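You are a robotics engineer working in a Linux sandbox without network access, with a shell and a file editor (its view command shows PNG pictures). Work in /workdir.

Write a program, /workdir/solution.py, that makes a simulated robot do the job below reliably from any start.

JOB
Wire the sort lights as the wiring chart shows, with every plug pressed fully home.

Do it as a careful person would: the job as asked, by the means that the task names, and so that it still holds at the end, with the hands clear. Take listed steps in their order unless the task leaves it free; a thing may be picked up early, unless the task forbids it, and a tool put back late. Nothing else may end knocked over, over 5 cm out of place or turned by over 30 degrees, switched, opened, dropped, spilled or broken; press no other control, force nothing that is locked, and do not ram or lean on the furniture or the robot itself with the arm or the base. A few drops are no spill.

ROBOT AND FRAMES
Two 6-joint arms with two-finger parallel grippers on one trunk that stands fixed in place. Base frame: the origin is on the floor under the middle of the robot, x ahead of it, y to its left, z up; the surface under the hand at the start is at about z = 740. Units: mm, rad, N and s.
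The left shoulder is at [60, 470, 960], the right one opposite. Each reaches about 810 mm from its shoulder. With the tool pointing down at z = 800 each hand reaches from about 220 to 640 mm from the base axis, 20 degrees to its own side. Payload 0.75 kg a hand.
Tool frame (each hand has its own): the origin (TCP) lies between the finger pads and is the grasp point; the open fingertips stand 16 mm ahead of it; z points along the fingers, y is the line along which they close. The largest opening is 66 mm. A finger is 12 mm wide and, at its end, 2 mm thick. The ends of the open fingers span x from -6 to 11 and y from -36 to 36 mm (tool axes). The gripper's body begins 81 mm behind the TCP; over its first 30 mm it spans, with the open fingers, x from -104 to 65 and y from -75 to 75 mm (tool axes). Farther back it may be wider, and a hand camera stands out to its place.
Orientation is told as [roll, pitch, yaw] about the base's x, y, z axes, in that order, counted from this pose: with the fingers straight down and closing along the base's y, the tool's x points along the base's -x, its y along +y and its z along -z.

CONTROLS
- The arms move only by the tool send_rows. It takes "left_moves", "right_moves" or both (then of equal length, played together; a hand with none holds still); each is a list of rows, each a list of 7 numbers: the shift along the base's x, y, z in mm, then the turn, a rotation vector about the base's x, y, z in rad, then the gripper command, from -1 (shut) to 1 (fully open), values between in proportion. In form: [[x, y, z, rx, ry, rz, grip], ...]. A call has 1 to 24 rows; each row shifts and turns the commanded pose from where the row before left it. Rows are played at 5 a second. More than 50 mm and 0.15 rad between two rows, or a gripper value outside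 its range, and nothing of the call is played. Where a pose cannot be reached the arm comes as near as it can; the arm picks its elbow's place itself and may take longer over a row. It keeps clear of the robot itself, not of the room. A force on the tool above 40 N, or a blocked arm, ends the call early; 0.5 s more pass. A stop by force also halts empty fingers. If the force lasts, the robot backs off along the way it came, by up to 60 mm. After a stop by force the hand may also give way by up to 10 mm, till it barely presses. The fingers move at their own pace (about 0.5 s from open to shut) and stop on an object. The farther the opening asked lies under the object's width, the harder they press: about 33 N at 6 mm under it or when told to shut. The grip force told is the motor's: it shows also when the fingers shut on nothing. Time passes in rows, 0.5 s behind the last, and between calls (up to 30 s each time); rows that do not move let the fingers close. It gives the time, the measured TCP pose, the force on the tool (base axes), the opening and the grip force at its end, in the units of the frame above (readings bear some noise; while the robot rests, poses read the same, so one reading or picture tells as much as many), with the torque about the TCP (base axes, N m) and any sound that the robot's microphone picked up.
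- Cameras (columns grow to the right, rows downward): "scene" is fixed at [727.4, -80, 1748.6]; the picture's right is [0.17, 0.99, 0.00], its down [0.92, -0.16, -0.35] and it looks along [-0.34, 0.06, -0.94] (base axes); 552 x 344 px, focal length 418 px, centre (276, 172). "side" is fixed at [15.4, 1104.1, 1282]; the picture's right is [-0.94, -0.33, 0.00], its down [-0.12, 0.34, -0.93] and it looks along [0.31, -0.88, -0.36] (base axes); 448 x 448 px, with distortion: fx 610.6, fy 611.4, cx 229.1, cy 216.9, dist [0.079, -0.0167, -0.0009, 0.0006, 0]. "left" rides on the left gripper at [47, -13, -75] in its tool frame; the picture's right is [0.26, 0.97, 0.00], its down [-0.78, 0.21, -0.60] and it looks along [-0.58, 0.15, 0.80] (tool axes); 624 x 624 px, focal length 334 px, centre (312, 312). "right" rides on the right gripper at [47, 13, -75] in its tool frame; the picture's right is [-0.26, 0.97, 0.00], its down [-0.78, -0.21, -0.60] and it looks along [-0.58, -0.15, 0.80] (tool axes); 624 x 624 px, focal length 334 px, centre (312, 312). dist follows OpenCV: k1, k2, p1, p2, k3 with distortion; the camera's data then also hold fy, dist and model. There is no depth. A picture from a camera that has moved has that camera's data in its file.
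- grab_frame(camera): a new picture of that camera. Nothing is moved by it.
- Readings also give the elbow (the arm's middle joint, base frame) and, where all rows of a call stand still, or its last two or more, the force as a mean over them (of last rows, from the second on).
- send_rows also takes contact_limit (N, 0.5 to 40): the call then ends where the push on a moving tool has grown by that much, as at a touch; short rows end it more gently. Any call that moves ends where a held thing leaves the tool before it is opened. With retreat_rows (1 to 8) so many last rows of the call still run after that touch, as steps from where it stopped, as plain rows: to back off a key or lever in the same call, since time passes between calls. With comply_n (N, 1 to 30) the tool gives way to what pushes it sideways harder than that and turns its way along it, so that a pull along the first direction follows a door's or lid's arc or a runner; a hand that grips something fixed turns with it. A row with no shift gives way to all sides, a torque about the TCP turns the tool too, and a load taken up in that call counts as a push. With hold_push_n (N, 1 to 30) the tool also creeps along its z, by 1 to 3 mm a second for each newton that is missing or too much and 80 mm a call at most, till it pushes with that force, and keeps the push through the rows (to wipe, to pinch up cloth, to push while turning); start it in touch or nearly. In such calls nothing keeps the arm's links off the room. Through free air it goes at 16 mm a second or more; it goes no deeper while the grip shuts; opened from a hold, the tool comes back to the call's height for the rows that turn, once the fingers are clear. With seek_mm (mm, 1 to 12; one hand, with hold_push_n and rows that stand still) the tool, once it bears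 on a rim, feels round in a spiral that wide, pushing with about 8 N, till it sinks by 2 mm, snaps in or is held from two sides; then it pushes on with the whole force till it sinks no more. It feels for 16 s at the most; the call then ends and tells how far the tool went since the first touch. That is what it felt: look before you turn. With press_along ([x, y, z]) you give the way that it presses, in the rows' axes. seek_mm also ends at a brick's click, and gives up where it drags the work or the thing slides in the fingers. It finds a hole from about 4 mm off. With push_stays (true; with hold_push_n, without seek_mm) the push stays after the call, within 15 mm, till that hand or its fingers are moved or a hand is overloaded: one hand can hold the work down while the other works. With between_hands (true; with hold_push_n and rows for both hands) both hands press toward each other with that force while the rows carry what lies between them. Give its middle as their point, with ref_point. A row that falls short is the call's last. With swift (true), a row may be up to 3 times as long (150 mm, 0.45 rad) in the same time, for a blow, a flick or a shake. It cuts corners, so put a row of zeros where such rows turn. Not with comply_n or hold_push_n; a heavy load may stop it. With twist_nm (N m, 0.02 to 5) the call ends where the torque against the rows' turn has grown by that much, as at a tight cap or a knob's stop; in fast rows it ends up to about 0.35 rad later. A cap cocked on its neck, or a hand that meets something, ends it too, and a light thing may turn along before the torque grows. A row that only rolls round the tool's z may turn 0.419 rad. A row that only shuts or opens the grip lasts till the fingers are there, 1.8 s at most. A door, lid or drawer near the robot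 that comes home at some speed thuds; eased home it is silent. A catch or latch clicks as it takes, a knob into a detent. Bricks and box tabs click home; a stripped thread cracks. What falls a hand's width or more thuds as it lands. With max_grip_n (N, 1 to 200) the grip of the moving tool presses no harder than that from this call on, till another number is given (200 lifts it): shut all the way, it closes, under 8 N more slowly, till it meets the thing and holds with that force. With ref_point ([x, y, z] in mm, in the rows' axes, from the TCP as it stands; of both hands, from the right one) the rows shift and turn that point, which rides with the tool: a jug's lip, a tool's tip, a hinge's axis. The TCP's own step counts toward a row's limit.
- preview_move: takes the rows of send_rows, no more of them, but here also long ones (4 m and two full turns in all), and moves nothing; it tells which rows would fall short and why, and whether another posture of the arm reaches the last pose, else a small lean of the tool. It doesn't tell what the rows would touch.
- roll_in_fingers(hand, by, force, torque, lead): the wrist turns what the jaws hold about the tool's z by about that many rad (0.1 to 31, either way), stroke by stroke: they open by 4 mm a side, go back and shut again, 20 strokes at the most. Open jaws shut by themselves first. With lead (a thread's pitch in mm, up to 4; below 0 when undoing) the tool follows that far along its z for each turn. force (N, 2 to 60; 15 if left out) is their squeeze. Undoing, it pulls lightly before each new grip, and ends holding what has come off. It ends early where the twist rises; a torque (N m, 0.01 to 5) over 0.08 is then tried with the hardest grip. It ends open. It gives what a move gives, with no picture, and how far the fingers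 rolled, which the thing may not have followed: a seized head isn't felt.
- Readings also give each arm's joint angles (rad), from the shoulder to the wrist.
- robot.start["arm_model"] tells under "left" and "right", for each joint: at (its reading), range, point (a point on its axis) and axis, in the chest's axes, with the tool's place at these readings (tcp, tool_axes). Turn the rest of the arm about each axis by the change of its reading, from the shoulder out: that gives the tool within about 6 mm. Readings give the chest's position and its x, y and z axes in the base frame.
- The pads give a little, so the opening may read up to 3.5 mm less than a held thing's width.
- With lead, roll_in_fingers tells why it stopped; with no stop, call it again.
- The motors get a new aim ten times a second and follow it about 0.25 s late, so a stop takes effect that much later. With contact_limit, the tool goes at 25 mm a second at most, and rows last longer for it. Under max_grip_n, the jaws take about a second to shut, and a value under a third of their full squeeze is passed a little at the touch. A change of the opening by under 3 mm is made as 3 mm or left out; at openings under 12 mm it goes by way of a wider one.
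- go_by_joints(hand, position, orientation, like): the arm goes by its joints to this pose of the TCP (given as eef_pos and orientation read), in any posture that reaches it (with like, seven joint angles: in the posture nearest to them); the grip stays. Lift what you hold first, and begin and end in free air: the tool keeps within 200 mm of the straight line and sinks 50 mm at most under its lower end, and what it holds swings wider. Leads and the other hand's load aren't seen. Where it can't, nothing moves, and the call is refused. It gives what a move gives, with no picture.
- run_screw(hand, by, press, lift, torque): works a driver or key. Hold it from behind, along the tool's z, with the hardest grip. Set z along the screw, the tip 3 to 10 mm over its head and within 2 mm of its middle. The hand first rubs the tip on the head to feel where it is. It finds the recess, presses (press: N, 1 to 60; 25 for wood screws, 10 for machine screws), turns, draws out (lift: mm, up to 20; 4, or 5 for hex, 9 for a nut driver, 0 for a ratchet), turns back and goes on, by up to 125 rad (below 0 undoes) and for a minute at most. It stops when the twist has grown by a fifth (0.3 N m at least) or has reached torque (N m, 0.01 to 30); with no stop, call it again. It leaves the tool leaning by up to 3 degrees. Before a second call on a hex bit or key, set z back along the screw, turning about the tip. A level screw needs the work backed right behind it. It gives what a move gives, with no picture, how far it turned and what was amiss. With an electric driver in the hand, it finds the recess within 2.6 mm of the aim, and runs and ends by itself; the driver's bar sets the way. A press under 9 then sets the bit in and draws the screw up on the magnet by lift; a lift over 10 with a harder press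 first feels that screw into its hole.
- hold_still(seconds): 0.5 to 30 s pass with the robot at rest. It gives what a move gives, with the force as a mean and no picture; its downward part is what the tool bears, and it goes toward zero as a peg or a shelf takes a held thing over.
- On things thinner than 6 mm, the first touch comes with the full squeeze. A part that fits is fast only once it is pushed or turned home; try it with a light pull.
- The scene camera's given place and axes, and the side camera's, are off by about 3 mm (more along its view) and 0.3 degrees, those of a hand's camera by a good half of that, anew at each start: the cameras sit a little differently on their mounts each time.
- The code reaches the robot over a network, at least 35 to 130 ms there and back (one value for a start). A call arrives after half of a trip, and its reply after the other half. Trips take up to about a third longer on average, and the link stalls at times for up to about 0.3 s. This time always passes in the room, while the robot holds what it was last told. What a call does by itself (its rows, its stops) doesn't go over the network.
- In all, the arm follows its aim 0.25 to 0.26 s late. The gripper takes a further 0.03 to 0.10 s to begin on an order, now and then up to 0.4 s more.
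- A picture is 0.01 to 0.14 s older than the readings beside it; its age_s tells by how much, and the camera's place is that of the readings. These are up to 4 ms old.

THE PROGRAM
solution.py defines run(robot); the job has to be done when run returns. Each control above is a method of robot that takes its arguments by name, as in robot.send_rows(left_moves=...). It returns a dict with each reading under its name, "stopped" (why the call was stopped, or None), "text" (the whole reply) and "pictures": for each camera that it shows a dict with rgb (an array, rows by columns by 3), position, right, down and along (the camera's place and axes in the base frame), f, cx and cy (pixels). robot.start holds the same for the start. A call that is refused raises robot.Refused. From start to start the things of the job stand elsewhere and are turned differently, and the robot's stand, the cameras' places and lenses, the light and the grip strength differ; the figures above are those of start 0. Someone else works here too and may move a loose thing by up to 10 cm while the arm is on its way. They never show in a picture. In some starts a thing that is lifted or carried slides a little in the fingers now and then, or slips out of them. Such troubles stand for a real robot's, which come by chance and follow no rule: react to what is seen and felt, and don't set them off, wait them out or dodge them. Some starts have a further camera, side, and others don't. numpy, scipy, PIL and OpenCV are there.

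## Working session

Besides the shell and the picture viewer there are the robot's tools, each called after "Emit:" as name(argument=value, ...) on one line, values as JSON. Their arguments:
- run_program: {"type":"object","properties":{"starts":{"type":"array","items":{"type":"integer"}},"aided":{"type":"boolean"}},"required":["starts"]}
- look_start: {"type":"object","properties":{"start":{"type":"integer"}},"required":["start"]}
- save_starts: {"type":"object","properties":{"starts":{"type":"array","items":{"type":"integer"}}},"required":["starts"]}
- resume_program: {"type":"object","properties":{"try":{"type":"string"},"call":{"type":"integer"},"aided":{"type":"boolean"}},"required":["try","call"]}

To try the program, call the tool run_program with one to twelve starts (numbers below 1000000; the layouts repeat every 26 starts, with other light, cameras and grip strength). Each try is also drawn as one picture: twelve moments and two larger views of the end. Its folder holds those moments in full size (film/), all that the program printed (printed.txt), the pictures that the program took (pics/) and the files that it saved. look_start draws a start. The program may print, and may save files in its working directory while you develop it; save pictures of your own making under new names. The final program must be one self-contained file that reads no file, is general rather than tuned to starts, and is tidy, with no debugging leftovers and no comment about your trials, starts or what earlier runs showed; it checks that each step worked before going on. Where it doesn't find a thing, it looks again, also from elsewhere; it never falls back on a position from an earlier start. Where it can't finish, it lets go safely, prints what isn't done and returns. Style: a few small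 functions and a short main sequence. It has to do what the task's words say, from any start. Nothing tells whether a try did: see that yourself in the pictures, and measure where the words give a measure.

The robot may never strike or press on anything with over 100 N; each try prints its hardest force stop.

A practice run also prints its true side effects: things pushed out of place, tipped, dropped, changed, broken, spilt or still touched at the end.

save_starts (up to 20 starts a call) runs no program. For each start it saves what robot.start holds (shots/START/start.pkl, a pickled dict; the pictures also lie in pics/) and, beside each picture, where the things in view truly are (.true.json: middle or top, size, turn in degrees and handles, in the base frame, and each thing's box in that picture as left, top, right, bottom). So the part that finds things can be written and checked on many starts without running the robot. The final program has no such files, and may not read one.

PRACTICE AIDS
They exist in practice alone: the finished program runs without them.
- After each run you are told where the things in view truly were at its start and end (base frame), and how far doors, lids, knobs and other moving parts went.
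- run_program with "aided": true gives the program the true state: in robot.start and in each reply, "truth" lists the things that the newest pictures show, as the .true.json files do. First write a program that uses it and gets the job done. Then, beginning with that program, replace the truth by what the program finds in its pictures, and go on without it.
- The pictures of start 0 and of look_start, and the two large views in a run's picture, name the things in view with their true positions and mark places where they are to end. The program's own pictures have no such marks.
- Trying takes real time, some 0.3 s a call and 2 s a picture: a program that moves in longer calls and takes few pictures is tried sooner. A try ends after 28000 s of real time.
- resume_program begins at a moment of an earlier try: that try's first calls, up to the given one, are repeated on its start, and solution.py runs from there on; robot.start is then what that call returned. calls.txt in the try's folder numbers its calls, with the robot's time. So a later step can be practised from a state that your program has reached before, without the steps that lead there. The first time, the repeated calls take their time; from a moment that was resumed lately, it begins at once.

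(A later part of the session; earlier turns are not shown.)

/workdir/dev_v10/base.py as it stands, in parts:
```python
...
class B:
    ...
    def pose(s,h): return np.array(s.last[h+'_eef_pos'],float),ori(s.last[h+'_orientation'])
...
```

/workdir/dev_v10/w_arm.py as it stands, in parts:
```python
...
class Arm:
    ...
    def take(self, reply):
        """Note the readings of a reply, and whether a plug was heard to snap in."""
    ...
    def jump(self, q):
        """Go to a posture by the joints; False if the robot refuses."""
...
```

```bash
cd /workdir; cat dev/w_cell.py; cat runs/049_start215/log.txt | cut -c1-220 | tail -20
```

```text
from w_plug import *

# ---------------------------------------------------------------------------------------------------------------------
# Moving and looking about the bench

HAND_SLICES = (  # z, and the x and y of points on the hand, in tool axes
    (-10, (-10, 10), (-22, 22)), (-35, (-16, 16), (-32, 32)), (-60, (-22, 22), (-42, 0, 42)),
    (-81, (-32, 32), (-75, -38, 0, 38, 75)), (-111, (-32, 32), (-75, 0, 75)), (-170, (-40, 40), (-40, 40)),
    (-72, (65,), (-25, 25)), (-100, (65,), (-25, 25)),
    (-81, (-104, -80, -55), (-22, 0, 22)), (-120, (-104, -70), (-22, 22)))
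HAND_POINTS = np.array([(x, y, z) for z, xs, ys in HAND_SLICES for x in xs for y in ys], float)
FIXTURES = [  # boxes from the controller's middle socket: bench, units, their lamps, chart
    ((-900, -900, -200), (900, 900, BENCH - TOP)), ((FRONT, -560, -50), (BACK, 266, 0)),
    ((BAND, -560, -50), (BACK, 266, 26)), ((115, -600, -50), (400, 400, 300))]
TRUNK = np.array([(-300, -610, 0), (187, 610, 845)])


def roomy(q):
    """Whether a posture leaves every joint some way to go."""
    return q[1] < 1.13 and 0.6 < q[2] < 2.85 and max(abs(q[3]), abs(q[5])) < 2.9


def strain(q):
    """How poor a posture is: nearly stretched, nearly folded, or with the wrist nearly straight or wound up."""
    stretched, wound = max(ramp(q[1], 1.0, 1.13), ramp(q[2], 0.9, 0.6)), ramp(max(abs(q[3]), abs(q[5])), 2.3, 2.9)
    return 3 * stretched + 3 * ramp(q[2], 2.55, 2.85) + 3 * ramp(abs(q[4]), 0.45, 0.15) + 2 * wound


def detour(arm, a, b):
    """The cost of going between two postures, with the turning that the tool does beyond need."""
    def angle(A, B):
        return np.arccos(np.clip((np.sum(A * B) - 1) / 2, -1, 1))

    turns = [arm.forward(a + t * (b - a))[1] for t in (0, 0.25, 0.5, 0.75, 1)]
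    return 0.2 * np.abs(b - a)[3:].sum() + 1.5 * (sum(map(angle, turns, turns[1:])) - angle(turns[0], turns[-1]))


def route(arm, poses, start=None):
    """Cost and postures of the cheapest way through a list of poses, each with its choices of (place, axes, cost)."""
    def onward(way, q, cost):
        total, path = way
        return total + cost + (detour(arm, path[-1], q) if path else 0), path + [q]

    ways = [(0.0, [] if start is None else [start])]
    for choices in poses:
        options = [(q, cost + 0.5 * strain(q)) for p, R, cost in choices for q in arm.postures(p, R) if roomy(q)]
        ways = [min((onward(way, *option) for way in ways), key=COST) for option in options]
        if not ways:
            return np.inf, []
    return min(ways, key=COST)


def patch(middle, deep, wide):
    """A grid of points round a place."""
    shares = np.linspace(-1, 1, 7)
    return np.array([middle + a * deep * X + b * wide * Y for a in shares for b in shares])


class Cell:
    """The two arms, and what is known of the bench."""

    def __init__(self, robot):
        self.robot = robot
        self.arms = [Arm(robot, 'left'), Arm(robot, 'right')]
        self.survey = Survey(*locate_row(robot.start['pictures']))
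        self.busy = list(self.arms)  # the arms that are not parked
        self.seated = {}  # the sockets that hold a plug, and whether that was heard to snap in
        self.home = set()  # those in which it has been pressed and seen to be home
        self.in_doubt = None  # a socket into which a plug is being put, or was put in vain
        self.loose, self.untouched = [], []  # the plugs on the bench, and those of leads that are not in work
        self.expected = None  # where the loose plug of the lead in work should lie
        self.tried, self.turnovers = [], 0  # the grasps so far, and how often a plug was tipped over
        self.eyes = {arm.side: View(robot.start['pictures'][arm.side], arm.side) for arm in self.arms}  # in tool axes
        for arm in self.arms:
            (p, R), eye = arm.pose(), self.eyes[arm.side]
            eye.place, eye.axes, eye.bench = (eye.place - p) @ R, R.T @ eye.axes, bench_colour(eye)

    def socket(self, name):
        return self.survey.point(SOCKETS[name] * Y)

    def bench(self, before, y):
        """The place on the bench that lies so far before the line of sockets."""
        return np.array([self.survey.state[0] - before, y, BENCH])

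    def lying(self, kind, before, y, heading):
        """A plug that would lie flat at such a place, with its tip this way (degrees)."""
        return Plug(kind, self.bench(before, y) + 7 * Z, rot(np.radians(heading) * Z))

    def before_row(self, ys):
        """Those of these places across the bench that lie before the row, and not beyond its ends."""
        return [y for y in ys if -545 < y - self.survey.state[1] < 215]

    def picture(self, arm):
        """A new view from this hand; it also refines what is known of the arms' errors."""
        view = View(self.robot.grab_frame(camera=arm.side)['pictures'][arm.side], arm.side, arm.opening)
        view.bench, view.change = self.eyes[arm.side].bench, self.survey.update(view, arm.sign, arm.q, self.seated)
        for each in self.arms:
            each.offsets, each.shift = np.split(self.survey.errors(each.sign)[:9], [6])
        return view

    def clearance(self, p, R, arches=False):
        """How far the hand, its fingertips aside, stays from fixtures, trunk and seated plugs, or their cords too."""
        reach = np.array([45, 20, 130]) if arches else np.array([7, 9, 45])
        plugs = [(SOCKETS[name] * Y - reach, SOCKETS[name] * Y + reach) for name in self.seated]
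        low, high = np.transpose([*FIXTURES, TRUNK - self.survey.state[:3], *plugs], (1, 0, 2))
        points = (p + HAND_POINTS @ R.T - self.survey.state[:3])[:, None]
        outside = np.maximum(low - points, points - high)
        return (np.linalg.norm(np.maximum(outside, 0), axis=2) + np.minimum(outside.max(2), 0)).min()

    def way(self, arm, q, margin, hump=0, arches=False):
        """A path to a posture, with as small a hump as keeps the hand clear."""
        def room(path):
            return min(self.clearance(*arm.forward(each)[:2], arches) for each in path)

        margin = min(margin, room([arm.q, q]) - 3)
        paths = [arm.swing(arm.q, q, hump + more) for more in (0, 40, 90, 160)]
        return next((path for path in paths if room(path) > margin), max(paths, key=room))

    def move(self, arm, q):
        """Bring an empty hand to a posture: straight by the joints where that is clear."""
        room = [self.clearance(*arm.forward(arm.q + t * (q - arm.q))[:2], True) for t in np.linspace(0, 1, 16)]
        if min(room) < min(30, room[0] - 3, room[-1] - 3) or not arm.jump(q):
            arm.travel(self.way(arm, q, 30, arches=True))

    def park(self, arm):
        place = parking_place(arm.sign)
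        options = [q for roll in (0, 180) for q in arm.postures(place, tool_axes(25 * arm.sign, 10, roll))]
        self.move(arm, min(options, key=lambda q: np.abs(q - arm.q).sum()))
        self.busy = [each for each in self.busy if each is not arm]

    def go(self, arm, q):
        """Bring an empty hand to a posture, once the other arm is out of the way."""
        for other in [each for each in self.busy if each is not arm]:
            self.park(other)
        self.busy = [arm]
        self.move(arm, q)

    def viewpoints(self, arm, points, distance, wish):
        """Cost, arm and posture of the ways in which the hand's camera can see these points."""
        mount, eye = self.eyes[arm.side], copy.copy(self.eyes[arm.side])
        for yaw, tilt, roll, low in itertools.product(range(-90, 91, 30), (-15, 5, 25, 45), (0, 180), (-0.12, -0.3)):
            R = tool_axes(yaw, tilt, roll)
            sight = R @ unit(np.array([low, -0.06 * arm.sign, 1]))
            eye.place, eye.axes = points.mean(0) - distance * sight, R @ mount.axes
            p = eye.place - R @ mount.place
            postures = [q for q in arm.postures(p, R) if roomy(q)]
            if postures and self.clearance(p, R) > 25:
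                cost = 14 * (1 - eye.shows(points).mean()) + 4 * np.linalg.norm(sight - unit(wish))
                cost += 5 * ramp(self.clearance(p, R, True), 40, 0) + 1.5 * (arm not in self.busy)
                yield from ((cost + 0.7 * strain(q) + np.abs(q - arm.q).sum() / 4, arm, q) for q in postures)

    def look(self, points, distance, wish, arms):
        """A picture of these points, taken about along the wished direction with the fingers open."""
        options = [option for arm in arms for option in self.viewpoints(arm, points, distance, wish)]
        if not options:
            raise Trouble('there is no place to look from')
        _, arm, q = min(options, key=COST)
        self.go(arm, q)
        if arm.opening < 60:
            arm.set_opening(66)
        return self.picture(arm)

    def look_for_plugs(self, points, distance, wish=-Z, arms=None):
        """The loose plugs on a patch of the bench; they replace what was remembered there."""
        def in_sight(plug):
            return view.shows(plug.middle() + CORNERS * [14, 14, 0]).all() and abs(plug.middle()[1] - ys.mean()) < 220

        view, row = self.look(points, distance, wish, arms or self.arms), self.survey.state[0]
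        xs, ys = np.arange(row - 330, row - 10, 1.5), points[:, 1].mean() + np.arange(-240, 240, 1.5)
        found = [plug for kind in BODY for plug in spot_plugs(view, kind, xs, ys)
                 if in_sight(plug) and 35 < row - plug.middle()[0] < 300]
        self.loose = apart_from([old for old in self.loose if not in_sight(old)], found) + found
        KEEP('look', view, plugs=found)  # DEV
        LOG('look', points.mean(0), view.shows(points).mean(), *[(p.kind[0], *p.middle()[:2].round().astype(int).tolist(), round(describe(p)[0]), round(p.score, 2)) for p in found])  # DEV
        return found

    def calibrate(self):
        """Let each hand see the row from postures that differ much, which brings out the errors of its joints."""
        def cost(option):
            return option[0] - 2.5 * min((np.linalg.norm(option[2] - old) for old in used), default=0)

        for arm in self.arms:
            y = np.clip(-270 * arm.sign, self.socket('D IN')[1], self.socket('SCANNER DATA')[1])
            points, wish, used = patch(self.bench(-10, y) + (TOP - BENCH) * Z, 40, 100), 0.5 * X - Z, []
            options = [option for distance in (190, 260) for option in self.viewpoints(arm, points, distance, wish)]
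            for _ in range(4):
                used.append(min(options, key=cost)[2])
                self.go(arm, used[-1])
                self.picture(arm)

    def sweep(self):
        """Look over the whole bench before the row."""
        for y in np.linspace(220, -460, 5) + self.survey.state[1]:
            self.look_for_plugs(patch(self.bench(135, y), 85, 115), 310, arms=[self.arms[int(y < 0)]])

RESUMED 048_start215 401 step
EXP start [0.98 1.18 0.04 -0.23 1.82 -2.08] [425.7 1.8 928.4] None time_s: 497.2|left_eef_pos: [365.8, 448.4, 1014.1]|left_orientation: [-0.077, 0.195, 2.651]|left_force: [-0.8, 0.4, -0.1]|left_ft_torque: [0.02, -0.1, -0
jump right [341.1 -132.7 1289.5] [0.98 0.25 0.50 -0.23 1.82 -2.08] [0.001 -0.009 0.015 -0.008 -0.005 -0.002] 505.90
EXP high [0.98 0.24 0.52 -0.24 1.82 -2.08] [341.3 -134.5 1289.2] None time_s: 505.9|left_eef_pos: [366.0, 448.3, 1013.8]|left_orientation: [-0.077, 0.194, 2.651]|left_force: [-0.5, 0.1, -0.8]|left_ft_torque: [0.03, -0.05
EXP bent [0.98 0.32 0.30 -0.24 1.92 -2.10] [336.8 -139.7 1308.0] None time_s: 506.8|left_eef_pos: [366.0, 448.3, 1013.8]|left_orientation: [-0.077, 0.194, 2.651]|left_force: [-0.6, 0.7, 0.3]|left_ft_torque: [0.03, -0.05,
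jump right [332.0 -147.6 1280.4] [0.98 0.25 0.50 -0.24 1.92 -2.10] [-0.002 -0.006 -0.004 0.002 0.003 -0.009] 507.90
EXP high [0.98 0.24 0.50 -0.24 1.92 -2.11] [330.9 -150.3 1283.3] None time_s: 507.9|left_eef_pos: [366.0, 448.3, 1013.8]|left_orientation: [-0.077, 0.194, 2.651]|left_force: [-1.1, 0.4, -0.5]|left_ft_torque: [0.03, -0.06
EXP bent [0.98 0.33 0.28 -0.25 2.03 -2.14] [327.0 -154.4 1299.1] None time_s: 508.7|left_eef_pos: [366.0, 448.3, 1013.8]|left_orientation: [-0.077, 0.194, 2.651]|left_force: [-0.6, 0.2, -0.4]|left_ft_torque: [0.08, -0.11
jump right [360.0 -440.0 1010.0] [0.03 -0.28 2.04 0.15 1.19 -0.35] [0.000 -0.019 0.003 -0.001 0.001 -0.001] 511.50
EXP parked [0.03 -0.30 2.05 0.15 1.20 -0.35] [358.5 -440.2 1015.0] None time_s: 511.5|left_eef_pos: [366.0, 448.3, 1013.8]|left_orientation: [-0.077, 0.196, 2.651]|left_force: [-1.4, -0.3, 0.2]|left_ft_torque: [0.02, -0.
```

```bash
cd /workdir; grep -n "CHECK" runs/048_start215/log.txt | sed -n 1,60p | tail -30; L=$(grep -n "DRAW" runs/048_start215/log.txt | tail -1 | cut -d: -f1); sed -n "$((L-3)),$((L+70))p" runs/048_start215/log.txt | cut -c1-200
```

```text
707:CHECK 522 step 721.60
719:CHECK 528 step 735.70
738:CHECK 541 step 760.90
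743:CHECK 545 step 767.00
755:CHECK 551 step 779.50
771:CHECK 561 step 797.90
783:CHECK 567 step 811.80
802:CHECK 580 step 835.70
807:CHECK 584 step 841.90
826:CHECK 595 step 863.60
842:CHECK 605 step 881.10
854:CHECK 611 step 895.40
873:CHECK 624 step 919.90
891:CHECK 636 step 943.20
907:CHECK 646 step 961.80
919:CHECK 652 step 976.10
935:CHECK 662 step 993.60
947:CHECK 668 step 1007.60
966:CHECK 680 step 1032.20
971:CHECK 684 step 1038.50
983:CHECK 690 step 1051.80
999:CHECK 700 step 1070.30
1011:CHECK 706 step 1084.30
1030:CHECK 718 step 1109.90
1035:CHECK 722 step 1116.40
1047:CHECK 728 step 1129.00
1067:CHECK 741 step 1149.90
1079:CHECK 747 step 1162.70
1095:CHECK 757 step 1180.70
1113:CHECK 768 step 1211.40
CARRY CONTROLLER DC 0 [315.7 181.4 740.0] 
follow left 3 [420.9 117.6 816.5] [1.02 0.69 1.50 -0.77 0.99 -1.27] [-0.002 0.004 0.004 0.001 -0.003 -0.006] 1507.20
follow left 7 [390.5 101.6 1000.0] [1.17 0.47 1.34 -0.91 1.43 -1.37] [-0.004 0.003 0.000 0.006 -0.000 -0.007] 1509.20
DRAW 0 0.60
  creep [350.7 103.0 1210.0] [351.5 86.3 1212.4] [0.7, -0.3, -5.2] 1518.40
KEEP 120 dbg
jump left [343.7 121.6 1249.2] [1.21 -0.01 1.23 -0.81 1.31 -1.31] [-0.001 -0.009 -0.001 0.007 0.004 -0.005] 1520.00
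jump left [336.7 151.6 1251.9] [1.22 -0.15 1.42 -0.90 1.23 -0.55] [-0.000 -0.011 -0.002 0.006 0.003 -0.011] 1521.40
jump left [329.7 181.5 1213.0] [1.22 -0.27 1.68 -0.99 1.16 0.21] [0.000 -0.014 0.002 0.007 0.004 -0.008] 1522.80
jump left [322.7 211.4 1133.8] [1.22 -0.33 2.00 -1.07 1.09 0.97] [-0.002 -0.015 0.001 0.003 0.005 0.000] 1524.10
jump left [315.7 241.4 1030.0] [1.22 -0.28 2.28 -1.16 1.01 1.73] [0.002 -0.010 0.002 0.001 0.000 -0.004] 1525.50
follow left 2 [315.7 241.4 980.0] [1.22 -0.19 2.38 -1.28 0.93 1.95] [0.004 -0.004 -0.005 0.010 0.009 0.002] 1526.50
follow left 5 [438.5 191.4 940.0] [0.94 0.20 2.06 -1.45 0.70 1.96] [0.003 0.004 -0.004 0.005 0.008 0.008] 1528.10
follow left 6 [541.3 141.3 841.4] [0.83 0.68 1.63 -1.58 0.61 2.03] [0.002 -0.008 0.010 0.007 0.001 -0.003] 1530.10
CHECK 972 hover 1530.10
  row 35 73 0.58 [-0.29 -0.32 0.17] [-0.087 0.050 -0.099]
KEEP 121 held
held 0.38 [-0.37 0.43 -2.17] [0.08 4.12 -0.20]
socket CONTROLLER DC [0.25 0.50 -0.07] [-0.070 0.035 -0.075]
follow left 3 [541.1 142.3 827.7] [0.81 0.70 1.61 -1.47 0.58 1.92] [0.002 -0.003 0.003 0.001 0.006 0.002] 1532.40
follow left 3 [541.1 142.3 821.7] [0.81 0.71 1.61 -1.49 0.57 1.95] [0.002 -0.001 -0.000 0.009 0.008 -0.006] 1533.60
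  settle [-1.11 0.71 1.91]
  settle [0.66 -0.23 -0.07]
  probe [0.000 0.000 0.000] 6 [1.06 -0.32 -3.00] [-0.35 0.25 -0.24] [2.9, -0.7, 6.3] False
  probe [0.000 0.000 0.000] 11 [0.7 -0.3 -7.6] [-0.72 0.67 0.03] [3.2, -1.2, 10.9] False
  row 62 104 0.81 [-0.57 0.13 0.40] [-0.087 0.031 -0.035]
socket CONTROLLER DC [0.51 0.06 -0.28] [-0.071 0.020 -0.017]
KEEP 122 stand
standing CONTROLLER DC 0.55 1.00 [-0.25 1.06 1.70] [-3.95 -0.55 0.91]
CHECK 983 back 1540.40
jump left [525.9 143.0 854.0] [0.83 0.61 1.65 -1.35 0.59 1.82] [0.001 -0.003 0.005 -0.003 0.002 0.005] 1542.30
follow left 4 [545.1 143.0 838.0] [0.80 0.68 1.58 -1.37 0.57 1.81] [-0.002 -0.008 0.007 0.008 -0.001 -0.011] 1543.70
  settle [-1.0 1.6 5.3]
  settle [0.47 0.65 -0.28]
  back 7 [0.12 0.14 -0.75] [2.1, -2.1, 9.0] 8.10 False
HEARD heard: snap
  back 13 [-0.63 -0.61 -2.35] [0.1, 1.0, 17.9] 8.10 True
  back 18 [-0.78 -1.21 -2.46] [3.5, -1.9, 20.9] 8.10 True
  back 22 [-0.56 -1.58 -2.95] [1.7, 1.0, 29.1] 8.10 True
  back 24 [-0.28 -1.58 -3.03] [3.9, -1.8, 30.7] 8.10 True
  rock [0.0 6.0 0.0] [-0.16 -1.57 -3.17] [2.9, 0.7, 32.5] 8.10 True
  row 59 99 0.38 [-0.22 0.06 0.43] [-0.025 0.057 -0.023]
socket CONTROLLER DC [0.272 0.034 -0.259] [-0.019 0.042 -0.015]
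KEEP 123 stand
standing CONTROLLER DC 0.62 1.00 [-0.33 0.43 -0.34] [2.43 -0.03 1.71]
SEATED CONTROLLER DC 1555.80
CHECK 998 step 1555.80
jump left [370.3 148.7 924.3] [1.01 0.35 1.63 -0.53 1.16 -1.46] [0.000 -0.001 0.002 0.001 0.004 -0.004] 1560.00
  row 42 66 1.33 [-0.21 -0.32 -0.10] [-0.146 0.225 -0.054]
KEEP 124 look
look [415.7 171.4 747.0] 0.94 ('l', 373, 252, -20, 1.34) ('l', 390, 302, -20, 1.31) ('p', 373, 171, 160, 1.31)
  merits (3.3, 1) least 1.50
  lying 0.72 748 [161.   5.   4.] 0.72 748 [161.   6.   4.]
PLAN ['POWER DC'] left 64 [374.7 170.6 748.2] [161.2 5.5 3.9] 0.72 0.00 [0.71 0.83 1.36 0.07 1.26 0.29] 0.64
jump left [398.9 162.4 848.4] [0.70 0.72 1.22 0.07 1.50 0.31] [-0.001 -0.001 0.001 -0.002 0.001 -0.003] 1564.00
follow left 3 [392.9 164.4 792.6] [0.71 0.80 1.29 0.07 1.36 0.30] [0.003 -0.003 0.002 -0.003 0.001 0.005] 1565.10
  row 0 4 0.00 [0.000 0.000 0.000] [0.000 0.000 0.000]
  lying 0.66 751 [161.  14.   1.] 0.66 751 [161.  14.   1.]
KEEP 125 near
near 0.66 [376.2 169.6 750.8] [160.9 14.1 1.3] was [374.7 170.6 748.2] [161.2 5.5 3.9]
CANT 0 1.26 64
follow left 2 [386.7 166.0 781.8] [0.73 0.70 1.49 0.03 1.12 0.32] [-0.001 0.004 -0.006 -0.001 0.011 0.002] 1566.50
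follow left 2 [384.7 166.6 772.0] [0.74 0.72 1.50 0.03 1.09 0.32] [-0.001 -0.001 -0.001 -0.002 0.009 -0.004] 1567.50
  settle [0.07 0.72 3.94]
  settle [-0.44 -0.22 0.02]
follow left 3 [382.4 167.4 760.3] [0.74 0.74 1.51 0.03 1.06 0.32] [-0.001 -0.003 0.000 0.001 0.004 -0.003] 1569.50
picked 11.80 32.90 [17.7 -0.1 18.9] 64 -0.07 63.90
CARRY POWER DC 0 None 
follow left 3 [384.6 167.2 821.6] [0.74 0.62 1.48 0.02 1.20 0.33] [0.001 -0.000 0.006 -0.004 0.002 0.003] 1571.90
jump left [435.5 219.5 853.0] [0.54 0.32 1.92 0.22 0.56 0.11] [0.000 -0.001 -0.002 -0.001 0.008 -0.001] 1573.50
jump left [488.1 270.1 859.5] [0.47 0.28 2.16 0.41 -0.09 -0.12] [-0.003 -0.004 -0.002 -0.049 0.012 0.044] 1575.00
jump left [540.8 320.7 840.0] [0.48 0.51 2.16 0.61 -0.74 -0.34] [0.001 -0.002 0.001 -0.001 0.002 0.002] 1576.50
CHECK 1013 hover 1576.50
  row 40 50 1.79 [-0.76 0.66 -0.05] [0.131 0.100 0.061]
```

```bash
cd /workdir; sed -n 985,1045p runs/048_start213/log.txt | cut -c1-200
```

```text
CHECK 768 hover 881.00
  row 46 91 2.11 [-0.72 0.27 -0.43] [0.033 0.233 0.048]
KEEP 76 held
held 0.42 [-0.13 0.60 0.71] [0.07 1.43 0.53]
socket CONTROLLER DATA [0.85 -0.40 0.79] [0.031 0.220 0.048]
follow left 3 [540.0 292.9 825.6] [0.52 0.51 2.06 0.97 -0.55 -0.66] [0.005 -0.004 0.005 -0.010 -0.001 0.011] 882.80
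follow left 3 [540.0 292.9 819.6] [0.52 0.53 2.05 0.95 -0.56 -0.63] [0.003 -0.002 0.001 0.003 -0.001 -0.005] 883.90
  settle [-0.16 -0.83 2.83]
  settle [-0.22 -1.02 2.04]
  settle [-0.03 -0.59 0.91]
  probe [0.000 0.000 0.000] 6 [0.77 -0.38 -2.08] [0.059 0.160 -0.190] [3.4, -0.1, 5.9] False
  probe [0.000 0.000 0.000] 11 [0.88 -0.38 -3.69] [-0.161 0.280 -0.158] [-0.8, 1.1, 11.7] False
  probe [0.000 0.000 0.000] 14 [0.80 -0.35 -4.73] [-0.26 0.55 -0.25] [-2.6, 2.7, 18.1] False
  probe [0.000 0.000 0.000] 17 [0.1 -0.2 -7.2] [-0.39 0.89 -0.19] [5.5, 0.6, 14.2] False
  row 59 106 2.11 [-0.85 0.19 -0.21] [0.038 0.224 0.074]
socket CONTROLLER DATA [1.03 -0.42 0.69] [0.035 0.211 0.071]
KEEP 77 stand
standing CONTROLLER DATA 0.64 0.94 [0.23 -1.07 2.08] [0.95 -0.68 -3.89]
CHECK 782 back 893.10
jump left [525.3 289.4 854.3] [0.54 0.40 2.10 1.14 -0.51 -0.82] [0.000 -0.007 0.004 -0.002 0.003 -0.001] 894.40
follow left 4 [545.3 289.4 839.3] [0.51 0.48 2.03 1.09 -0.49 -0.79] [-0.003 -0.007 0.003 -0.009 0.004 0.007] 895.70
  settle [0.2 0.1 6.0]
  settle [-0.55 1.27 -1.65]
  settle [0.82 -0.25 -1.35]
  back 7 [0.63 -0.12 -0.37] [-1.1, 0.8, 7.5] 8.00 False
  back 13 [0.66 -0.31 -0.78] [-1.1, 0.7, 16.6] 8.00 False
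  back 18 [0.83 0.09 -1.56] [-0.3, 1.6, 21.9] 8.00 False
HEARD heard: snap
  back 22 [1.17 0.20 -1.76] [2.1, 0.1, 25.9] 8.00 True
  back 24 [1.25 0.20 -2.04] [1.7, 1.5, 29.6] 8.00 True
  rock [0.0 6.0 0.0] [1.42 0.29 -2.14] [3.4, -0.5, 29.8] 8.00 True
  row 50 89 1.50 [-0.53 0.10 -0.25] [0.044 0.233 -0.012]
socket CONTROLLER DATA [0.83 -0.16 0.73] [0.043 0.221 -0.010]
KEEP 78 stand
standing CONTROLLER DATA 0.30 1.00 [-0.46 -1.83 2.92] [0.97 -1.41 0.14]
CHECK 798 back 907.80
jump left [524.7 291.1 855.2] [0.54 0.40 2.10 1.13 -0.50 -0.82] [0.001 -0.007 -0.000 0.009 0.008 -0.013] 909.10
follow left 4 [544.7 291.1 840.3] [0.51 0.47 2.03 1.08 -0.49 -0.79] [0.000 -0.008 0.005 -0.003 0.005 0.003] 910.50
  settle [-0.8 -0.0 5.9]
  settle [0.241 -0.292 -0.010]
  back 7 [-0.11 -1.78 -1.99] [-2.4, 1.1, 8.2] 8.00 True
  back 13 [-0.01 -1.88 -2.40] [3.2, -0.3, 15.5] 8.00 True
  back 18 [-0.26 -1.36 -2.90] [-0.1, 1.2, 26.0] 7.80 True
  back 22 [0.10 -1.35 -3.01] [3.2, -0.5, 25.1] 7.80 True
  back 24 [-0.31 -1.36 -3.29] [1.1, -0.6, 31.2] 7.80 True
  rock [0.0 6.0 0.0] [-0.31 -1.46 -3.39] [3.9, -2.1, 30.6] 7.80 True
  row 55 94 1.36 [-0.42 0.34 -0.13] [0.081 0.209 0.021]
socket CONTROLLER DATA [0.71 -0.50 0.57] [0.078 0.199 0.020]
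KEEP 79 stand
standing CONTROLLER DATA 0.54 0.99 [0.31 -0.83 -2.07] [-0.70 0.04 -3.94]
SEATED CONTROLLER DATA 921.80
CHECK 813 step 921.80
jump left [370.1 210.7 924.4] [0.91 0.19 1.86 -0.51 1.04 -1.53] [-0.001 -0.008 0.002 0.003 -0.003 -0.002] 924.90
  row 32 47 1.39 [-0.19 -0.35 -0.16] [-0.153 0.196 -0.044]
KEEP 80 look
look [415.6 232.8 747.0] 0.94 ('s', 426, 194, -160, 1.19) ('p', 420, 324, -10, 1.3)
  merits (3.2, 1) least 1.50
  lying 0.84 748 [-155.    6.    2.] 0.84 748 [-155.    6.    2.] 0.84 748 [-155.    6.    2.] 0.84 748 [-155.    6.    2.] 0.59 751 [-153.    7.   76.] 0.65 751 [-154.    5.   74.] 0.74 751 [-155.   
PLAN ['SCANNER DATA'] left 76 [429.1 194.0 748.1] [-154.7 5.6 1.7] 0.84 0.00 [0.58 0.73 1.53 0.14 0.93 0.88] 6.47
jump left [441.3 199.7 851.4] [0.57 0.57 1.46 0.12 1.16 0.90] [-0.001 -0.001 -0.005 0.000 0.010 -0.003] 929.30
follow left 3 [438.9 198.6 794.6] [0.57 0.66 1.51 0.13 1.02 0.89] [-0.003 -0.003 -0.003 0.005 0.011 -0.009] 930.50
```

```bash
cd /workdir; ls runs/048_start213 | head -30; ls runs/048_start213/film | head -30; cat runs/048_start213/printed.txt | tail; tail -30 runs/048_start213/log.txt | cut -c1-200
```

```text
calls.txt
check
film
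film.png
keep
log.txt
pics
printed.txt
solution.py
00_0s.png
01_53s.png
02_89s.png
03_139s.png
04_212s.png
05_325s.png
06_443s.png
07_605s.png
08_744s.png
09_872s.png
10_968s.png
11_1121s.png
B OUT - C IN: the plug does not find the socket B OUT
C OUT - D IN: this hand cannot bring the plug to its socket as it holds it
All leads are wired and their plugs are home.
KEEP 103 stand
standing A OUT 0.54 1.00 [0.03 0.58 -0.55] [-0.73 0.57 0.57]
socket A IN [0.36 0.93 0.07] [-0.218 0.076 -0.109]
KEEP 104 stand
standing A IN 0.66 1.00 [0.02 0.63 -0.62] [-0.89 0.32 0.14]
jump left [462.0 242.0 876.7] [0.78 0.30 2.20 -1.82 0.59 2.31] [0.003 -0.005 -0.002 0.005 0.003 -0.000] 1110.50
  row 55 100 1.49 [-0.30 -0.34 -0.11] [-0.154 0.161 -0.122]
socket CONTROLLER OUT [0.51 0.95 0.62] [-0.148 0.152 -0.113]
KEEP 105 stand
standing CONTROLLER OUT 0.60 1.00 [-0.12 -0.02 -0.55] [-1.00 -0.22 -0.39]
socket CONTROLLER DATA [0.41 0.95 0.75] [-0.148 0.152 -0.113]
KEEP 106 stand
standing CONTROLLER DATA 0.58 0.95 [-0.07 -0.90 -1.26] [-2.09 -2.11 -3.47]
jump left [461.8 343.2 876.7] [0.50 0.17 2.43 -2.28 0.50 2.59] [0.001 -0.011 0.000 0.005 -0.005 -0.004] 1112.00
  row 52 101 3.02 [-0.75 0.44 -0.00] [0.007 0.224 0.236]
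socket CONTROLLER DC [1.10 -1.17 0.65] [0.005 0.208 0.228]
KEEP 107 stand
standing CONTROLLER DC 0.60 1.00 [-0.19 1.01 -0.50] [-2.14 -0.56 0.18]
jump left [461.6 432.0 876.7] [0.17 0.11 2.53 0.28 -0.52 -0.22] [0.001 -0.023 0.001 0.009 0.014 -0.011] 1115.80
  row 45 92 3.24 [-0.49 0.61 -0.14] [0.173 0.215 0.219]
socket SCANNER DATA [0.87 -1.58 0.77] [0.165 0.209 0.209]
KEEP 108 stand
standing SCANNER DATA 0.59 0.97 [-0.26 0.25 -0.50] [-0.30 -0.57 -0.77]
jump left [461.4 522.5 876.7] [-0.21 0.12 2.52 -0.41 -0.53 0.18] [0.002 -0.006 -0.003 -0.001 0.005 -0.003] 1117.50
  row 36 61 1.55 [-0.135 0.211 -0.242] [0.161 0.192 0.114]
socket POWER DC [0.46 -0.80 0.79] [0.150 0.186 0.107]
KEEP 109 stand
standing POWER DC 0.53 1.00 [-0.20 0.23 -0.46] [-0.17 -0.44 -0.82]
jump left [360.0 440.0 1010.0] [0.06 -0.28 2.05 0.06 1.18 -0.45] [-0.001 -0.014 0.001 -0.001 0.004 -0.003] 1120.30
jump right [360.0 -440.0 1010.0] [0.04 -0.28 2.04 0.10 1.22 -0.39] [-0.003 -0.011 0.001 -0.007 0.001 -0.001] 1121.10
```

```bash
cd /workdir; grep -n "TROUBLE\|DRAW" runs/048_start215/log.txt | head -20; L=$(grep -n "CHECK 401" runs/048_start215/log.txt | cut -d: -f1); sed -n "$((L-45)),$((L+45))p" runs/048_start215/log.txt | cut -c1-200
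```

```text
72:DRAW 0 0
201:DRAW 0 0
326:DRAW 0 0
378:TROUBLE in press stopped in row 2 (right hand): the force on the tool passed its limit at 48 N (the readings are from after the stop); the commanded pose is now the measured one
499:DRAW 0 0.60
508:TROUBLE holding the arm has not arrived 16.10
515:TROUBLE the arm has not arrived
534:TROUBLE the arm has not arrived
553:TROUBLE the arm has not arrived
572:TROUBLE the arm has not arrived
602:TROUBLE holding this hand cannot bring the plug to its socket as it holds it 13.00
611:TROUBLE this hand cannot bring the plug to its socket as it holds it
625:TROUBLE the arm has not arrived
637:TROUBLE the arm has not arrived
658:TROUBLE the arm has not arrived
670:TROUBLE stopped in row 19 (right hand): the arm was blocked; the commanded pose is now the measured one
683:TROUBLE the arm has not arrived
704:TROUBLE the arm has not arrived
716:TROUBLE stopped in row 20 (right hand): the arm was blocked; the commanded pose is now the measured one
730:TROUBLE the arm has not arrived
KEEP 40 look
look [410.8 43.3 749.0] 0.99 ('l', 432, 31, -10, 1.32) ('l', 452, 81, -20, 1.31) ('s', 396, -69, -170, 1.11) ('p', 438, 127, 30, 1.31)
  lying 0.83 747 [-14.  -2.  -1.] 0.83 747 [-14.  -2.  -1.] 0.77 751 [-15. -15.  76.] 0.71 750 [-14.   2.  76.]
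  lying 0.83 749 [-15.   5.  -2.] 0.84 749 [-15.   5.  -2.] 0.75 751 [-18.  -4.  76.] 0.72 750 [-16.   0.  76.]
PLAN ['A OUT', 'B IN'] right 56 [431.3 30.5 746.8] [-13.7 -2.0 -1.3] 0.83 0.00 [1.10 1.07 0.96 -0.63 0.94 -1.56] 5.70
jump right [391.1 32.9 838.9] [1.14 0.87 1.05 -0.59 1.05 -1.60] [0.000 -0.001 0.001 0.008 0.004 0.003] 441.00
follow right 2 [401.7 32.6 785.3] [1.13 0.98 1.03 -0.63 0.97 -1.55] [-0.003 -0.004 0.003 0.004 0.009 -0.007] 442.00
  row 0 0 0.00 [0.000 0.000 0.000] [0.000 0.000 0.000]
  lying 0.71 748 [-14.  -1.  -1.] 0.71 748 [-14.  -1.  -1.] 0.64 751 [-15.  -9.  77.] 0.64 751 [-15.  -9.  77.]
KEEP 41 near
near 0.71 [430.5 30.8 747.9] [-13.6 -0.7 -1.1] was [431.3 30.5 746.8] [-13.7 -2.0 -1.3]
CANT 0 -1.06 56
follow right 2 [407.3 32.7 774.6] [1.11 1.01 1.00 -0.60 0.96 -1.58] [0.000 -0.005 0.017 -0.003 -0.005 0.002] 443.30
follow right 2 [413.0 32.6 766.4] [1.10 1.04 0.98 -0.60 0.95 -1.59] [0.000 -0.003 0.011 -0.000 -0.004 -0.000] 444.30
  settle [-3.04 -1.21 1.14]
  settle [-0.92 0.58 -0.78]
follow right 3 [419.8 32.4 755.1] [1.09 1.07 0.95 -0.60 0.94 -1.59] [0.003 -0.003 0.005 -0.003 0.000 0.002] 446.30
picked 15.80 32.80 [17.2 4.5 21.2] 56 12.12 55.91
CARRY A OUT 0 [314.3 -195.7 740.0] 
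follow right 3 [412.5 32.8 815.7] [1.10 0.95 0.98 -0.57 1.02 -1.65] [0.004 0.004 0.011 -0.001 0.001 0.005] 448.90
follow right 7 [378.2 33.7 1000.0] [1.23 0.68 0.97 -0.77 1.28 -1.66] [-0.003 0.003 0.000 0.006 0.001 -0.010] 451.10
DRAW 0 0.60
  creep [349.3 32.7 1210.0] [351.9 29.7 1216.2] [-1.2, 1.0, 1.1] 460.10
KEEP 42 dbg
jump right [344.1 -28.8 1250.2] [1.19 0.33 0.69 -0.52 1.45 -1.67] [-0.00 0.34 -0.68 -0.01 0.34 -0.18] 461.80
jump right [336.4 -87.6 1255.0] [1.20 0.07 1.10 -0.65 1.34 -0.78] [-0.01 0.55 -1.07 0.01 0.59 -0.35] 463.20
jump right [328.6 -146.4 1213.1] [1.20 -0.15 1.53 -0.78 1.22 0.11] [-0.04 0.77 -1.51 0.07 0.87 -0.66] 464.70
jump right [320.9 -205.2 1126.0] [1.18 -0.31 1.98 -0.91 1.10 1.01] [-0.09 1.01 -1.96 0.14 1.10 -0.90] 466.10
jump right [314.3 -255.7 1030.0] [1.15 -0.34 2.32 -1.02 1.00 1.77] [-0.13 1.17 -2.30 0.24 1.21 -1.21] 467.50
jump right [314.3 -255.7 1030.0] [1.15 -0.34 2.32 -1.02 1.00 1.77] [-0.13 1.17 -2.30 0.24 1.21 -1.21] 468.30
TROUBLE holding the arm has not arrived 16.10
LAY DOWN [430.4 32.3 747.9] [-1.49 -0.74 -0.11] [-1.49 -0.74 -0.11]
jump right [403.6 -72.3 1026.1] [1.10 0.72 0.78 -0.71 1.78 -0.21] [-0.02 0.34 -0.76 -0.07 0.43 -0.28] 472.30
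jump right [411.6 -15.1 895.0] [1.11 0.83 0.97 -0.64 1.34 -0.98] [-0.02 0.41 -0.95 0.05 0.53 -0.30] 473.70
jump right [418.2 32.7 785.7] [1.09 1.01 0.96 -0.58 0.98 -1.63] [-0.07 0.24 -0.95 0.34 0.73 -0.40] 474.90
jump right [418.2 32.7 785.7] [1.09 1.01 0.96 -0.58 0.98 -1.63] [-0.07 0.24 -0.95 0.34 0.73 -0.40] 475.80
  creep stopped [423.2 31.2 790.0] [423.0 31.3 900.4] [-3.8, -6.7, -2.6] stopped in row 24 (right hand): the arm was blocked; the commanded pose is now the measured one
TROUBLE the arm has not arrived
WORK FREE right
  creep stopped [403.4 -112.1 1010.0] [420.7 5.7 933.0] [2.4, 3.1, 0.9] stopped in row 24 (right hand): the arm was blocked; the commanded pose is now the measured one
  row 60 79 6.18 [-1.40 -1.41 -0.34] [-0.258 0.290 0.200]
KEEP 43 dbg
  creep [447.3 -32.8 878.9] [420.9 6.0 922.7] [-6.1, -8.6, -4.7] 495.30
  creep [474.3 -71.5 825.0] [425.8 3.0 928.7] [5.0, 7.5, 3.2] 496.40
  creep [406.1 -129.9 1010.0] [425.7 1.8 928.4] [5.3, 8.0, 3.4] 497.20
CHECK 401 step 497.20
jump right [366.0 32.8 885.1] [1.13 0.79 0.98 -0.34 1.19 -1.82] [-0.05 0.43 -0.95 0.04 0.57 -0.18] 499.20
  row 31 42 2.65 [-1.00 -0.68 -0.33] [-0.106 0.247 0.082]
KEEP 44 look
look [410.4 32.3 747.9] 0.98 ('l', 451, -67, -40, 1.33) ('l', 460, -32, -80, 1.32) ('p', 437, 128, 30, 1.3)
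  lying 0.65 748 [-44.   1.  -6.] 0.64 748 [-44.   2.  -6.] 0.62 752 [-42.  -8.  96.] 0.65 749 [-44.  -0.  97.]
  lying 0.69 750 [-83.  -9.  12.] 0.68 750 [-83. -10.  13.] 0.75 749 [-80.   4.  91.] 0.75 749 [-80.   4.  91.]
PLAN ['A OUT', 'B IN'] right 60 [449.4 -67.3 748.1] [-43.9 1.0 -5.7] 0.65 0.15 [0.97 0.99 1.06 -0.48 1.11 -1.29] 5.99
jump right [421.0 -48.2 844.4] [1.01 0.84 1.05 -0.44 1.28 -1.35] [-0.03 0.40 -1.01 0.11 0.64 -0.28] 502.20
follow right 8 [428.4 -52.8 789.6] [0.99 0.93 1.07 -0.47 1.18 -1.30] [-0.03 0.31 -1.04 0.14 0.80 -0.35] 504.90
jump right [428.4 -52.8 789.6] [0.99 0.93 1.07 -0.47 1.18 -1.30] [-0.03 0.31 -1.04 0.14 0.80 -0.35] 505.70
TROUBLE the arm has not arrived
WORK FREE right
  creep stopped [405.5 -160.3 1010.0] [423.7 -39.7 898.6] [-5.2, -7.3, -3.2] stopped in row 24 (right hand): the arm was blocked; the commanded pose is now the measured one
  row 72 82 9.05 [0.01 -1.85 0.00] [-0.52 -0.03 -0.16]
KEEP 45 dbg
  creep [449.2 -90.1 861.8] [425.8 -41.3 897.2] [4.0, 6.6, 1.4] 515.20
  creep [474.7 -140.4 825.0] [426.8 -41.9 897.4] [5.9, 8.2, 3.2] 516.00
  creep [406.7 -161.3 1010.0] [427.1 -42.0 897.7] [4.9, 8.5, 3.7] 516.80
CHECK 412 step 516.80
jump right [401.2 -49.7 897.7] [0.89 0.72 1.01 -0.01 1.38 -1.64] [0.02 0.52 -0.98 -0.08 0.58 -0.02] 518.90
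  row 0 24 0.00 [0.000 0.000 0.000] [0.000 0.000 0.000]
KEEP 46 look
look [430.7 -66.7 749.0] 0.96 ('l', 451, -64, -40, 1.33) ('l', 460, -31, -80, 1.32) ('s', 398, -64, 0, 1.24) ('s', 401, -11, 0, 0.99)
  lying 0.74 750 [-45.   9.   5.] 0.74 750 [-45.   9.   5.] 0.77 752 [-44.  -4. 109.] 0.78 752 [-45.   5. 109.]
  lying 0.76 746 [-81.   1.  11.] 0.78 747 [-80.   8.  10.] 0.79 748 [-80.  -2.  88.] 0.78 749 [-80.   5.  88.]
PLAN ['A OUT', 'B IN'] right 52 [448.6 -63.9 750.1] [-44.6 9.4 5.5] 0.74 0.09 [0.97 1.00 1.04 -0.47 1.14 -1.29] 7.33
jump right [420.7 -44.6 847.5] [1.01 0.85 1.01 -0.43 1.31 -1.35] [-0.04 0.39 -0.97 0.11 0.63 -0.24] 523.00
follow right 8 [428.0 -49.3 792.7] [1.00 0.94 1.04 -0.45 1.20 -1.30] [-0.03 0.31 -1.00 0.13 0.77 -0.30] 525.60
jump right [428.0 -49.3 792.7] [1.00 0.94 1.04 -0.45 1.20 -1.30] [-0.03 0.31 -1.00 0.13 0.77 -0.30] 526.40
TROUBLE the arm has not arrived
WORK FREE right
  creep stopped [414.0 -158.3 1010.0] [437.2 -39.9 898.1] [-4.8, -6.0, -1.0] stopped in row 24 (right hand): the arm was blocked; the commanded pose is now the measured one
  row 99 102 5.77 [-0.12 -1.58 0.04] [-0.39 -0.02 -0.04]
KEEP 47 dbg
  creep [456.0 -88.7 861.5] [440.1 -42.6 898.1] [6.7, 9.3, 2.8] 537.60
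  creep [474.8 -137.5 825.0] [441.6 -43.8 897.8] [6.2, 9.2, 3.1] 538.40
  creep [417.1 -162.7 1010.0] [441.9 -44.1 897.8] [6.2, 8.5, 4.4] 539.20
CHECK 425 step 539.20
jump right [401.3 -46.7 897.7] [0.90 0.73 1.00 -0.01 1.38 -1.63] [0.01 0.49 -0.96 -0.06 0.58 -0.03] 541.30
  row 24 33 2.64 [-0.51 -0.51 -0.52] [-0.232 0.194 0.081]
KEEP 48 look
look [430.8 -63.7 749.0] 0.96 ('l', 451, -65, -40, 1.32) ('l', 461, -32, -80, 1.31) ('s', 397, -65, 0, 1.24) ('s', 403, -13, 0, 0.99)
  lying 0.79 750 [-45.  12.   5.] 0.78 750 [-45.  11.   5.] 0.76 752 [-44.  -3. 110.] 0.78 752 [-45.   5. 109.]
  lying 0.78 746 [-81.   0.  11.] 0.82 747 [-80.   9.  10.] 0.80 749 [-80.   1.  88.] 0.80 750 [-80.   7.  88.]
PLAN ['A OUT', 'B IN'] right 68 [448.8 -64.6 750.3] [-44.8 11.5 5.3] 0.79 0.09 [0.86 0.97 1.01 -0.12 1.12 -1.56] 10.54
```

```bash
cd /workdir; cat dev/devlog.py; cat dev/build.py; sed -n 380,392p runs/048_start215/calls.txt | cut -c1-250; cat dev/ed.py
```

```text
import numpy as np, pickle, copy, os
_f=[None]; _n=[0]
def fmt(a):
    if isinstance(a,np.ndarray): return '['+' '.join(('%.3f' if np.abs(a).max()<.3 else '%.2f' if np.abs(a).max()<5 else '%.1f')%v for v in a.ravel())+']'
    if isinstance(a,(float,np.floating)): return '%.2f'%a
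    return str(a)
def LOG(*a):
    if os.environ.get('OFFLINE'):
        if os.environ['OFFLINE']=='v': print(*map(fmt,a))
        return
    if _f[0] is None: _f[0]=open('log.txt','w')
    print(*map(fmt,a),file=_f[0],flush=True)
def KEEP(tag,view,**kw):
    if os.environ.get('OFFLINE'): return
    import cv2
    _n[0]+=1; os.makedirs('keep',exist_ok=True); d={k:v for k,v in view.__dict__.items() if k not in('rgb','free','masks','log')}
    d['png']=cv2.imencode('.png',view.rgb.astype(np.uint8))[1]; d['freepng']=cv2.imencode('.png',view.free)[1]
    D=lambda u:{a:b for a,b in u.__dict__.items() if a in('kind','place','axes','score','crowding','ground')}
    kw={k:(D(v) if hasattr(v,'kind') else [D(u) for u in v] if isinstance(v,list) else v) for k,v in kw.items()}
    pickle.dump((tag,d,kw),open('keep/%03d_%s.pkl'%(_n[0],tag),'wb')); LOG('KEEP',_n[0],tag)

# ---- checkpoints: CHECK(cell,tag,**locals) ; resume with dev/resume.txt = run folder name
_G={}; _calls=[0]
def _rec(*a):
    with open('record.pkl','ab') as f: _P(f).dump(a)
class Counted:
    def __init__(s,r):
        s.__dict__['r']=r; np.random.seed(1)
        if os.path.exists('/workdir/dev/record'): _rec('start',None,dict(r.start))
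    def __getattr__(s,k):
        v=getattr(s.r,k)
        if k in('send_rows','go_by_joints','grab_frame','hold_still','preview_move'):
            def f(**kw):
                _calls[0]+=1
                if not os.path.exists('/workdir/dev/record'): return v(**kw)
                try: r=v(**kw)
                except s.r.Refused as e: _rec(k,kw,str(e)); raise
                _rec(k,kw,{a:b for a,b in r.items() if a!='pictures' or k=='grab_frame'}); return r
            return f
        return v
def _rebuild(name): c=_G[name]; return c.__new__(c)
def _grasp(t): return _G['Grasp'](*t)
def _unpng(b):
    import cv2; return cv2.imdecode(b,-1)
def _unpngf(b): return _unpng(b).astype(np.float32)
class _P(pickle.Pickler):
    def persistent_id(s,o): return 'robot' if isinstance(o,Counted) else None
    def reducer_override(s,o):
        import cv2
        if type(o).__name__=='Grasp' and not isinstance(o,type): return _grasp,(tuple(o),)
        if type(o).__name__ in('Cell','Arm','Survey','Plug','View') and not isinstance(o,type):
            d=dict(o.__dict__)
            if 'masks' in d: d['masks']={}
            if 'reply' in d: d['reply']={k:v for k,v in d['reply'].items() if k!='pictures'}
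            return _rebuild,(type(o).__name__,),d
        if isinstance(o,np.ndarray) and o.shape[:2]==(624,624): return (_unpngf if o.dtype==np.float32 else _unpng),(cv2.imencode('.png',o.astype(np.uint8))[1],)
        return NotImplemented
def CHECK(cell,tag,**kw):
    if os.environ.get('OFFLINE'): return
    os.makedirs('check',exist_ok=True)
    _P(open('check/%04d_%s.pkl'%(_calls[0],tag),'wb')).dump((tag,cell,kw)); LOG('CHECK',_calls[0],tag,max(a.reply['time_s'] for a in cell.arms))
def LOADCHECK(path,G,robot=None):
    _G.update(G); u=pickle.Unpickler(open(path,'rb')); u.persistent_load=lambda _:robot
    return u.load()
def RESUME(robot,G):
    import glob
    if robot.start.get('time_s',1)==0: return None
    run,call=open('/workdir/dev/resume.txt').read().split()[:2]
    found=glob.glob(f'/workdir/runs/{run}*/check/{int(call):04d}_*')
    if found: tag,cell,kw=LOADCHECK(found[-1],G,robot)
    else:
        now=robot.start; robot.__dict__['start']=pickle.load(open('/workdir/shots/%s/start.pkl'%run.split('start')[1],'rb'))
        tag,cell,kw='fresh',G['Cell'](robot),{}
        for a in cell.arms: a.take(now); a.grip=min(a.opening/33-1,1)
    _calls[0]=int(call); LOG('RESUMED',run,call,tag)
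    if os.path.exists('/workdir/dev/after.py'):
        H=dict(G); H.update(kw); H['cell']=cell; exec(open('/workdir/dev/after.py').read(),H)
        if H.get('END'): raise SystemExit
    return cell
import sys,re
dev='final' not in sys.argv
out=[]
for f in ('w_arm','w_eye','w_plug','w_cell','w_job'):
    for l in open(f'/workdir/dev/{f}.py').read().split('\n'):
        if l.startswith('from w_'): continue
        if l.endswith('# DEV') and not dev: continue
        out.append(l)
s='\n'.join(out)
if dev: s=s.replace("    cell = Cell(robot)\n    try:\n        survey_bench(cell)\n","    robot = Counted(robot)\n    old = RESUME(robot, globals())\n    cell = old or Cell(robot)\n    try:\n        old or survey_bench(cell)\n")
if dev: s="import sys; sys.path.insert(0,'/workdir/dev')\n"+s
s=re.sub(r'\n{4,}','\n\n\n',s).rstrip()+'\n'
open('/workdir/solution.py','w').write(s); print(len(s.split('\n')),'lines')
380 460.2 s grab_frame
381 461.8 s go_by_joints
382 463.2 s go_by_joints
383 464.7 s go_by_joints
384 466.1 s go_by_joints
385 467.5 s go_by_joints
386 468.3 s go_by_joints
387 472.3 s go_by_joints
388 473.7 s go_by_joints
389 474.9 s go_by_joints
390 475.8 s go_by_joints
391 481.6 s send_rows
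392 482.9 s send_rows
import re
def sub(f,a,b,n=1):
    s=open(f).read(); assert s.count(a)>=1,(f,a); s=s.replace(a,b) if n==0 else s.replace(a,b,n); open(f,'w').write(s)
def func(f,name,new,indent=''):
    s=open(f).read()
    m=re.search(r'^'+indent+r'def '+name+r'\(.*?(?=^'+(indent+r'def |^class |^def ' if indent else r'def |^class |^[A-Z_]+ = ')+r'|\Z)',s,re.S|re.M); assert m,name
    tail=re.search(r'\n*\Z',m.group(0)).group(0)
    open(f,'w').write(s[:m.start()]+new.strip('\n')+tail+s[m.end():])
```

```bash
cd /workdir; ls shots | tr '\n' ' '; cp runs/048_start215/check/0401_step.pkl runs/048_start215/check/0380_step.pkl; echo "048_start215 380" > dev/resume.txt; cat > dev/after.py <<'E'
arm=cell.arms[1]
arm.take(cell.robot.hold_still(seconds=0.5)); arm.grip=-1
def show(t): LOG('EXP',t,arm.q,arm.pose()[0],arm.reply['stopped'],arm.reply['time_s'])
show('start')
arm.jump(np.array([1.19,0.33,0.69,-0.52,1.45,-1.67])); show('first')
for k,(dq,e) in enumerate(((-0.05,0.3),(-0.05,0.4),(-0.15,0.5),(-0.4,0.5),(0.3,0.5),(-0.6,0.5))):
    if arm.q[2]>0.25: break
    q=arm.q.copy(); q[1]+=dq; q[2]=e
    try: arm.jump(q)
    except Trouble: pass
    show('try %d'%k)
arm.jump(np.array([1.20,0.07,1.10,-0.65,1.34,-0.78])); show('second')
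END=True
E
```

```text
0 1 10 11 12 13 14 15 16 17 18 19 2 20 204 21 22 23 24 25 3 4 5 6 7 8 9 
```

Emit:
resume_program(try="048_start215", call=380)

```text
start 215: the program ran to its end; ended at 468 s after 5 calls; force stops 1, the hardest at 49 N; side effects: light lead3 b is still touched; picture: runs/050_start215/film.png
truly, at the start (base frame, mm): power lead middle [327.0, 93.0, 743.0]; power plug middle [385.0, 161.0, 746.0], turned -69.0 degrees; power plug middle [442.0, 128.0, 746.0], turned -64.0 degrees; scanner lead middle [297.0, -39.0, 743.0]; scanner plug middle [398.0, -12.0, 746.0], turned -89.0 degrees; scanner plug middle [399.0, -64.0, 746.0], turned -89.0 degrees; link lead middle [293.0, 311.0, 743.0]; link plug middle [400.0, 301.0, 747.0], turned -109.0 degrees; link plug middle [383.0, 252.0, 747.0], turned -109.0 degrees; link lead middle [347.0, 89.0, 747.0]; link plug middle [457.0, 84.0, 748.0], turned -106.0 degrees; link plug middle [437.0, 32.0, 747.0], turned -104.0 degrees; link lead middle [327.0, -156.0, 743.0]; link plug middle [432.0, -132.0, 747.0], turned -91.0 degrees; link plug middle [431.0, -184.0, 747.0], turned -91.0 degrees; link lead middle [282.0, -237.0, 743.0]
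truly, at the end (base frame, mm): power lead middle [330.0, 93.0, 743.0]; power plug middle [388.0, 166.0, 746.0], turned -63.0 degrees; power plug middle [442.0, 128.0, 746.0], turned -64.0 degrees; scanner lead middle [297.0, -39.0, 743.0]; scanner plug middle [398.0, -12.0, 746.0], turned -89.0 degrees; scanner plug middle [399.0, -64.0, 746.0], turned -89.0 degrees; link lead middle [293.0, 311.0, 743.0]; link plug middle [400.0, 301.0, 747.0], turned -109.0 degrees; link plug middle [383.0, 252.0, 747.0], turned -109.0 degrees; link lead middle [310.0, -36.0, 1114.0]; link plug middle [311.0, -29.0, 926.0], turned 63.0 degrees; link plug middle [354.0, -76.0, 1247.0], turned -152.0 degrees; link lead middle [599.0, -202.0, 870.0]; link plug middle [555.0, -224.0, 794.0], turned -90.0 degrees; link plug middle [555.0, -170.0, 794.0], turned 90.0 degrees; link lead middle [588.0, -261.0, 868.0]
```

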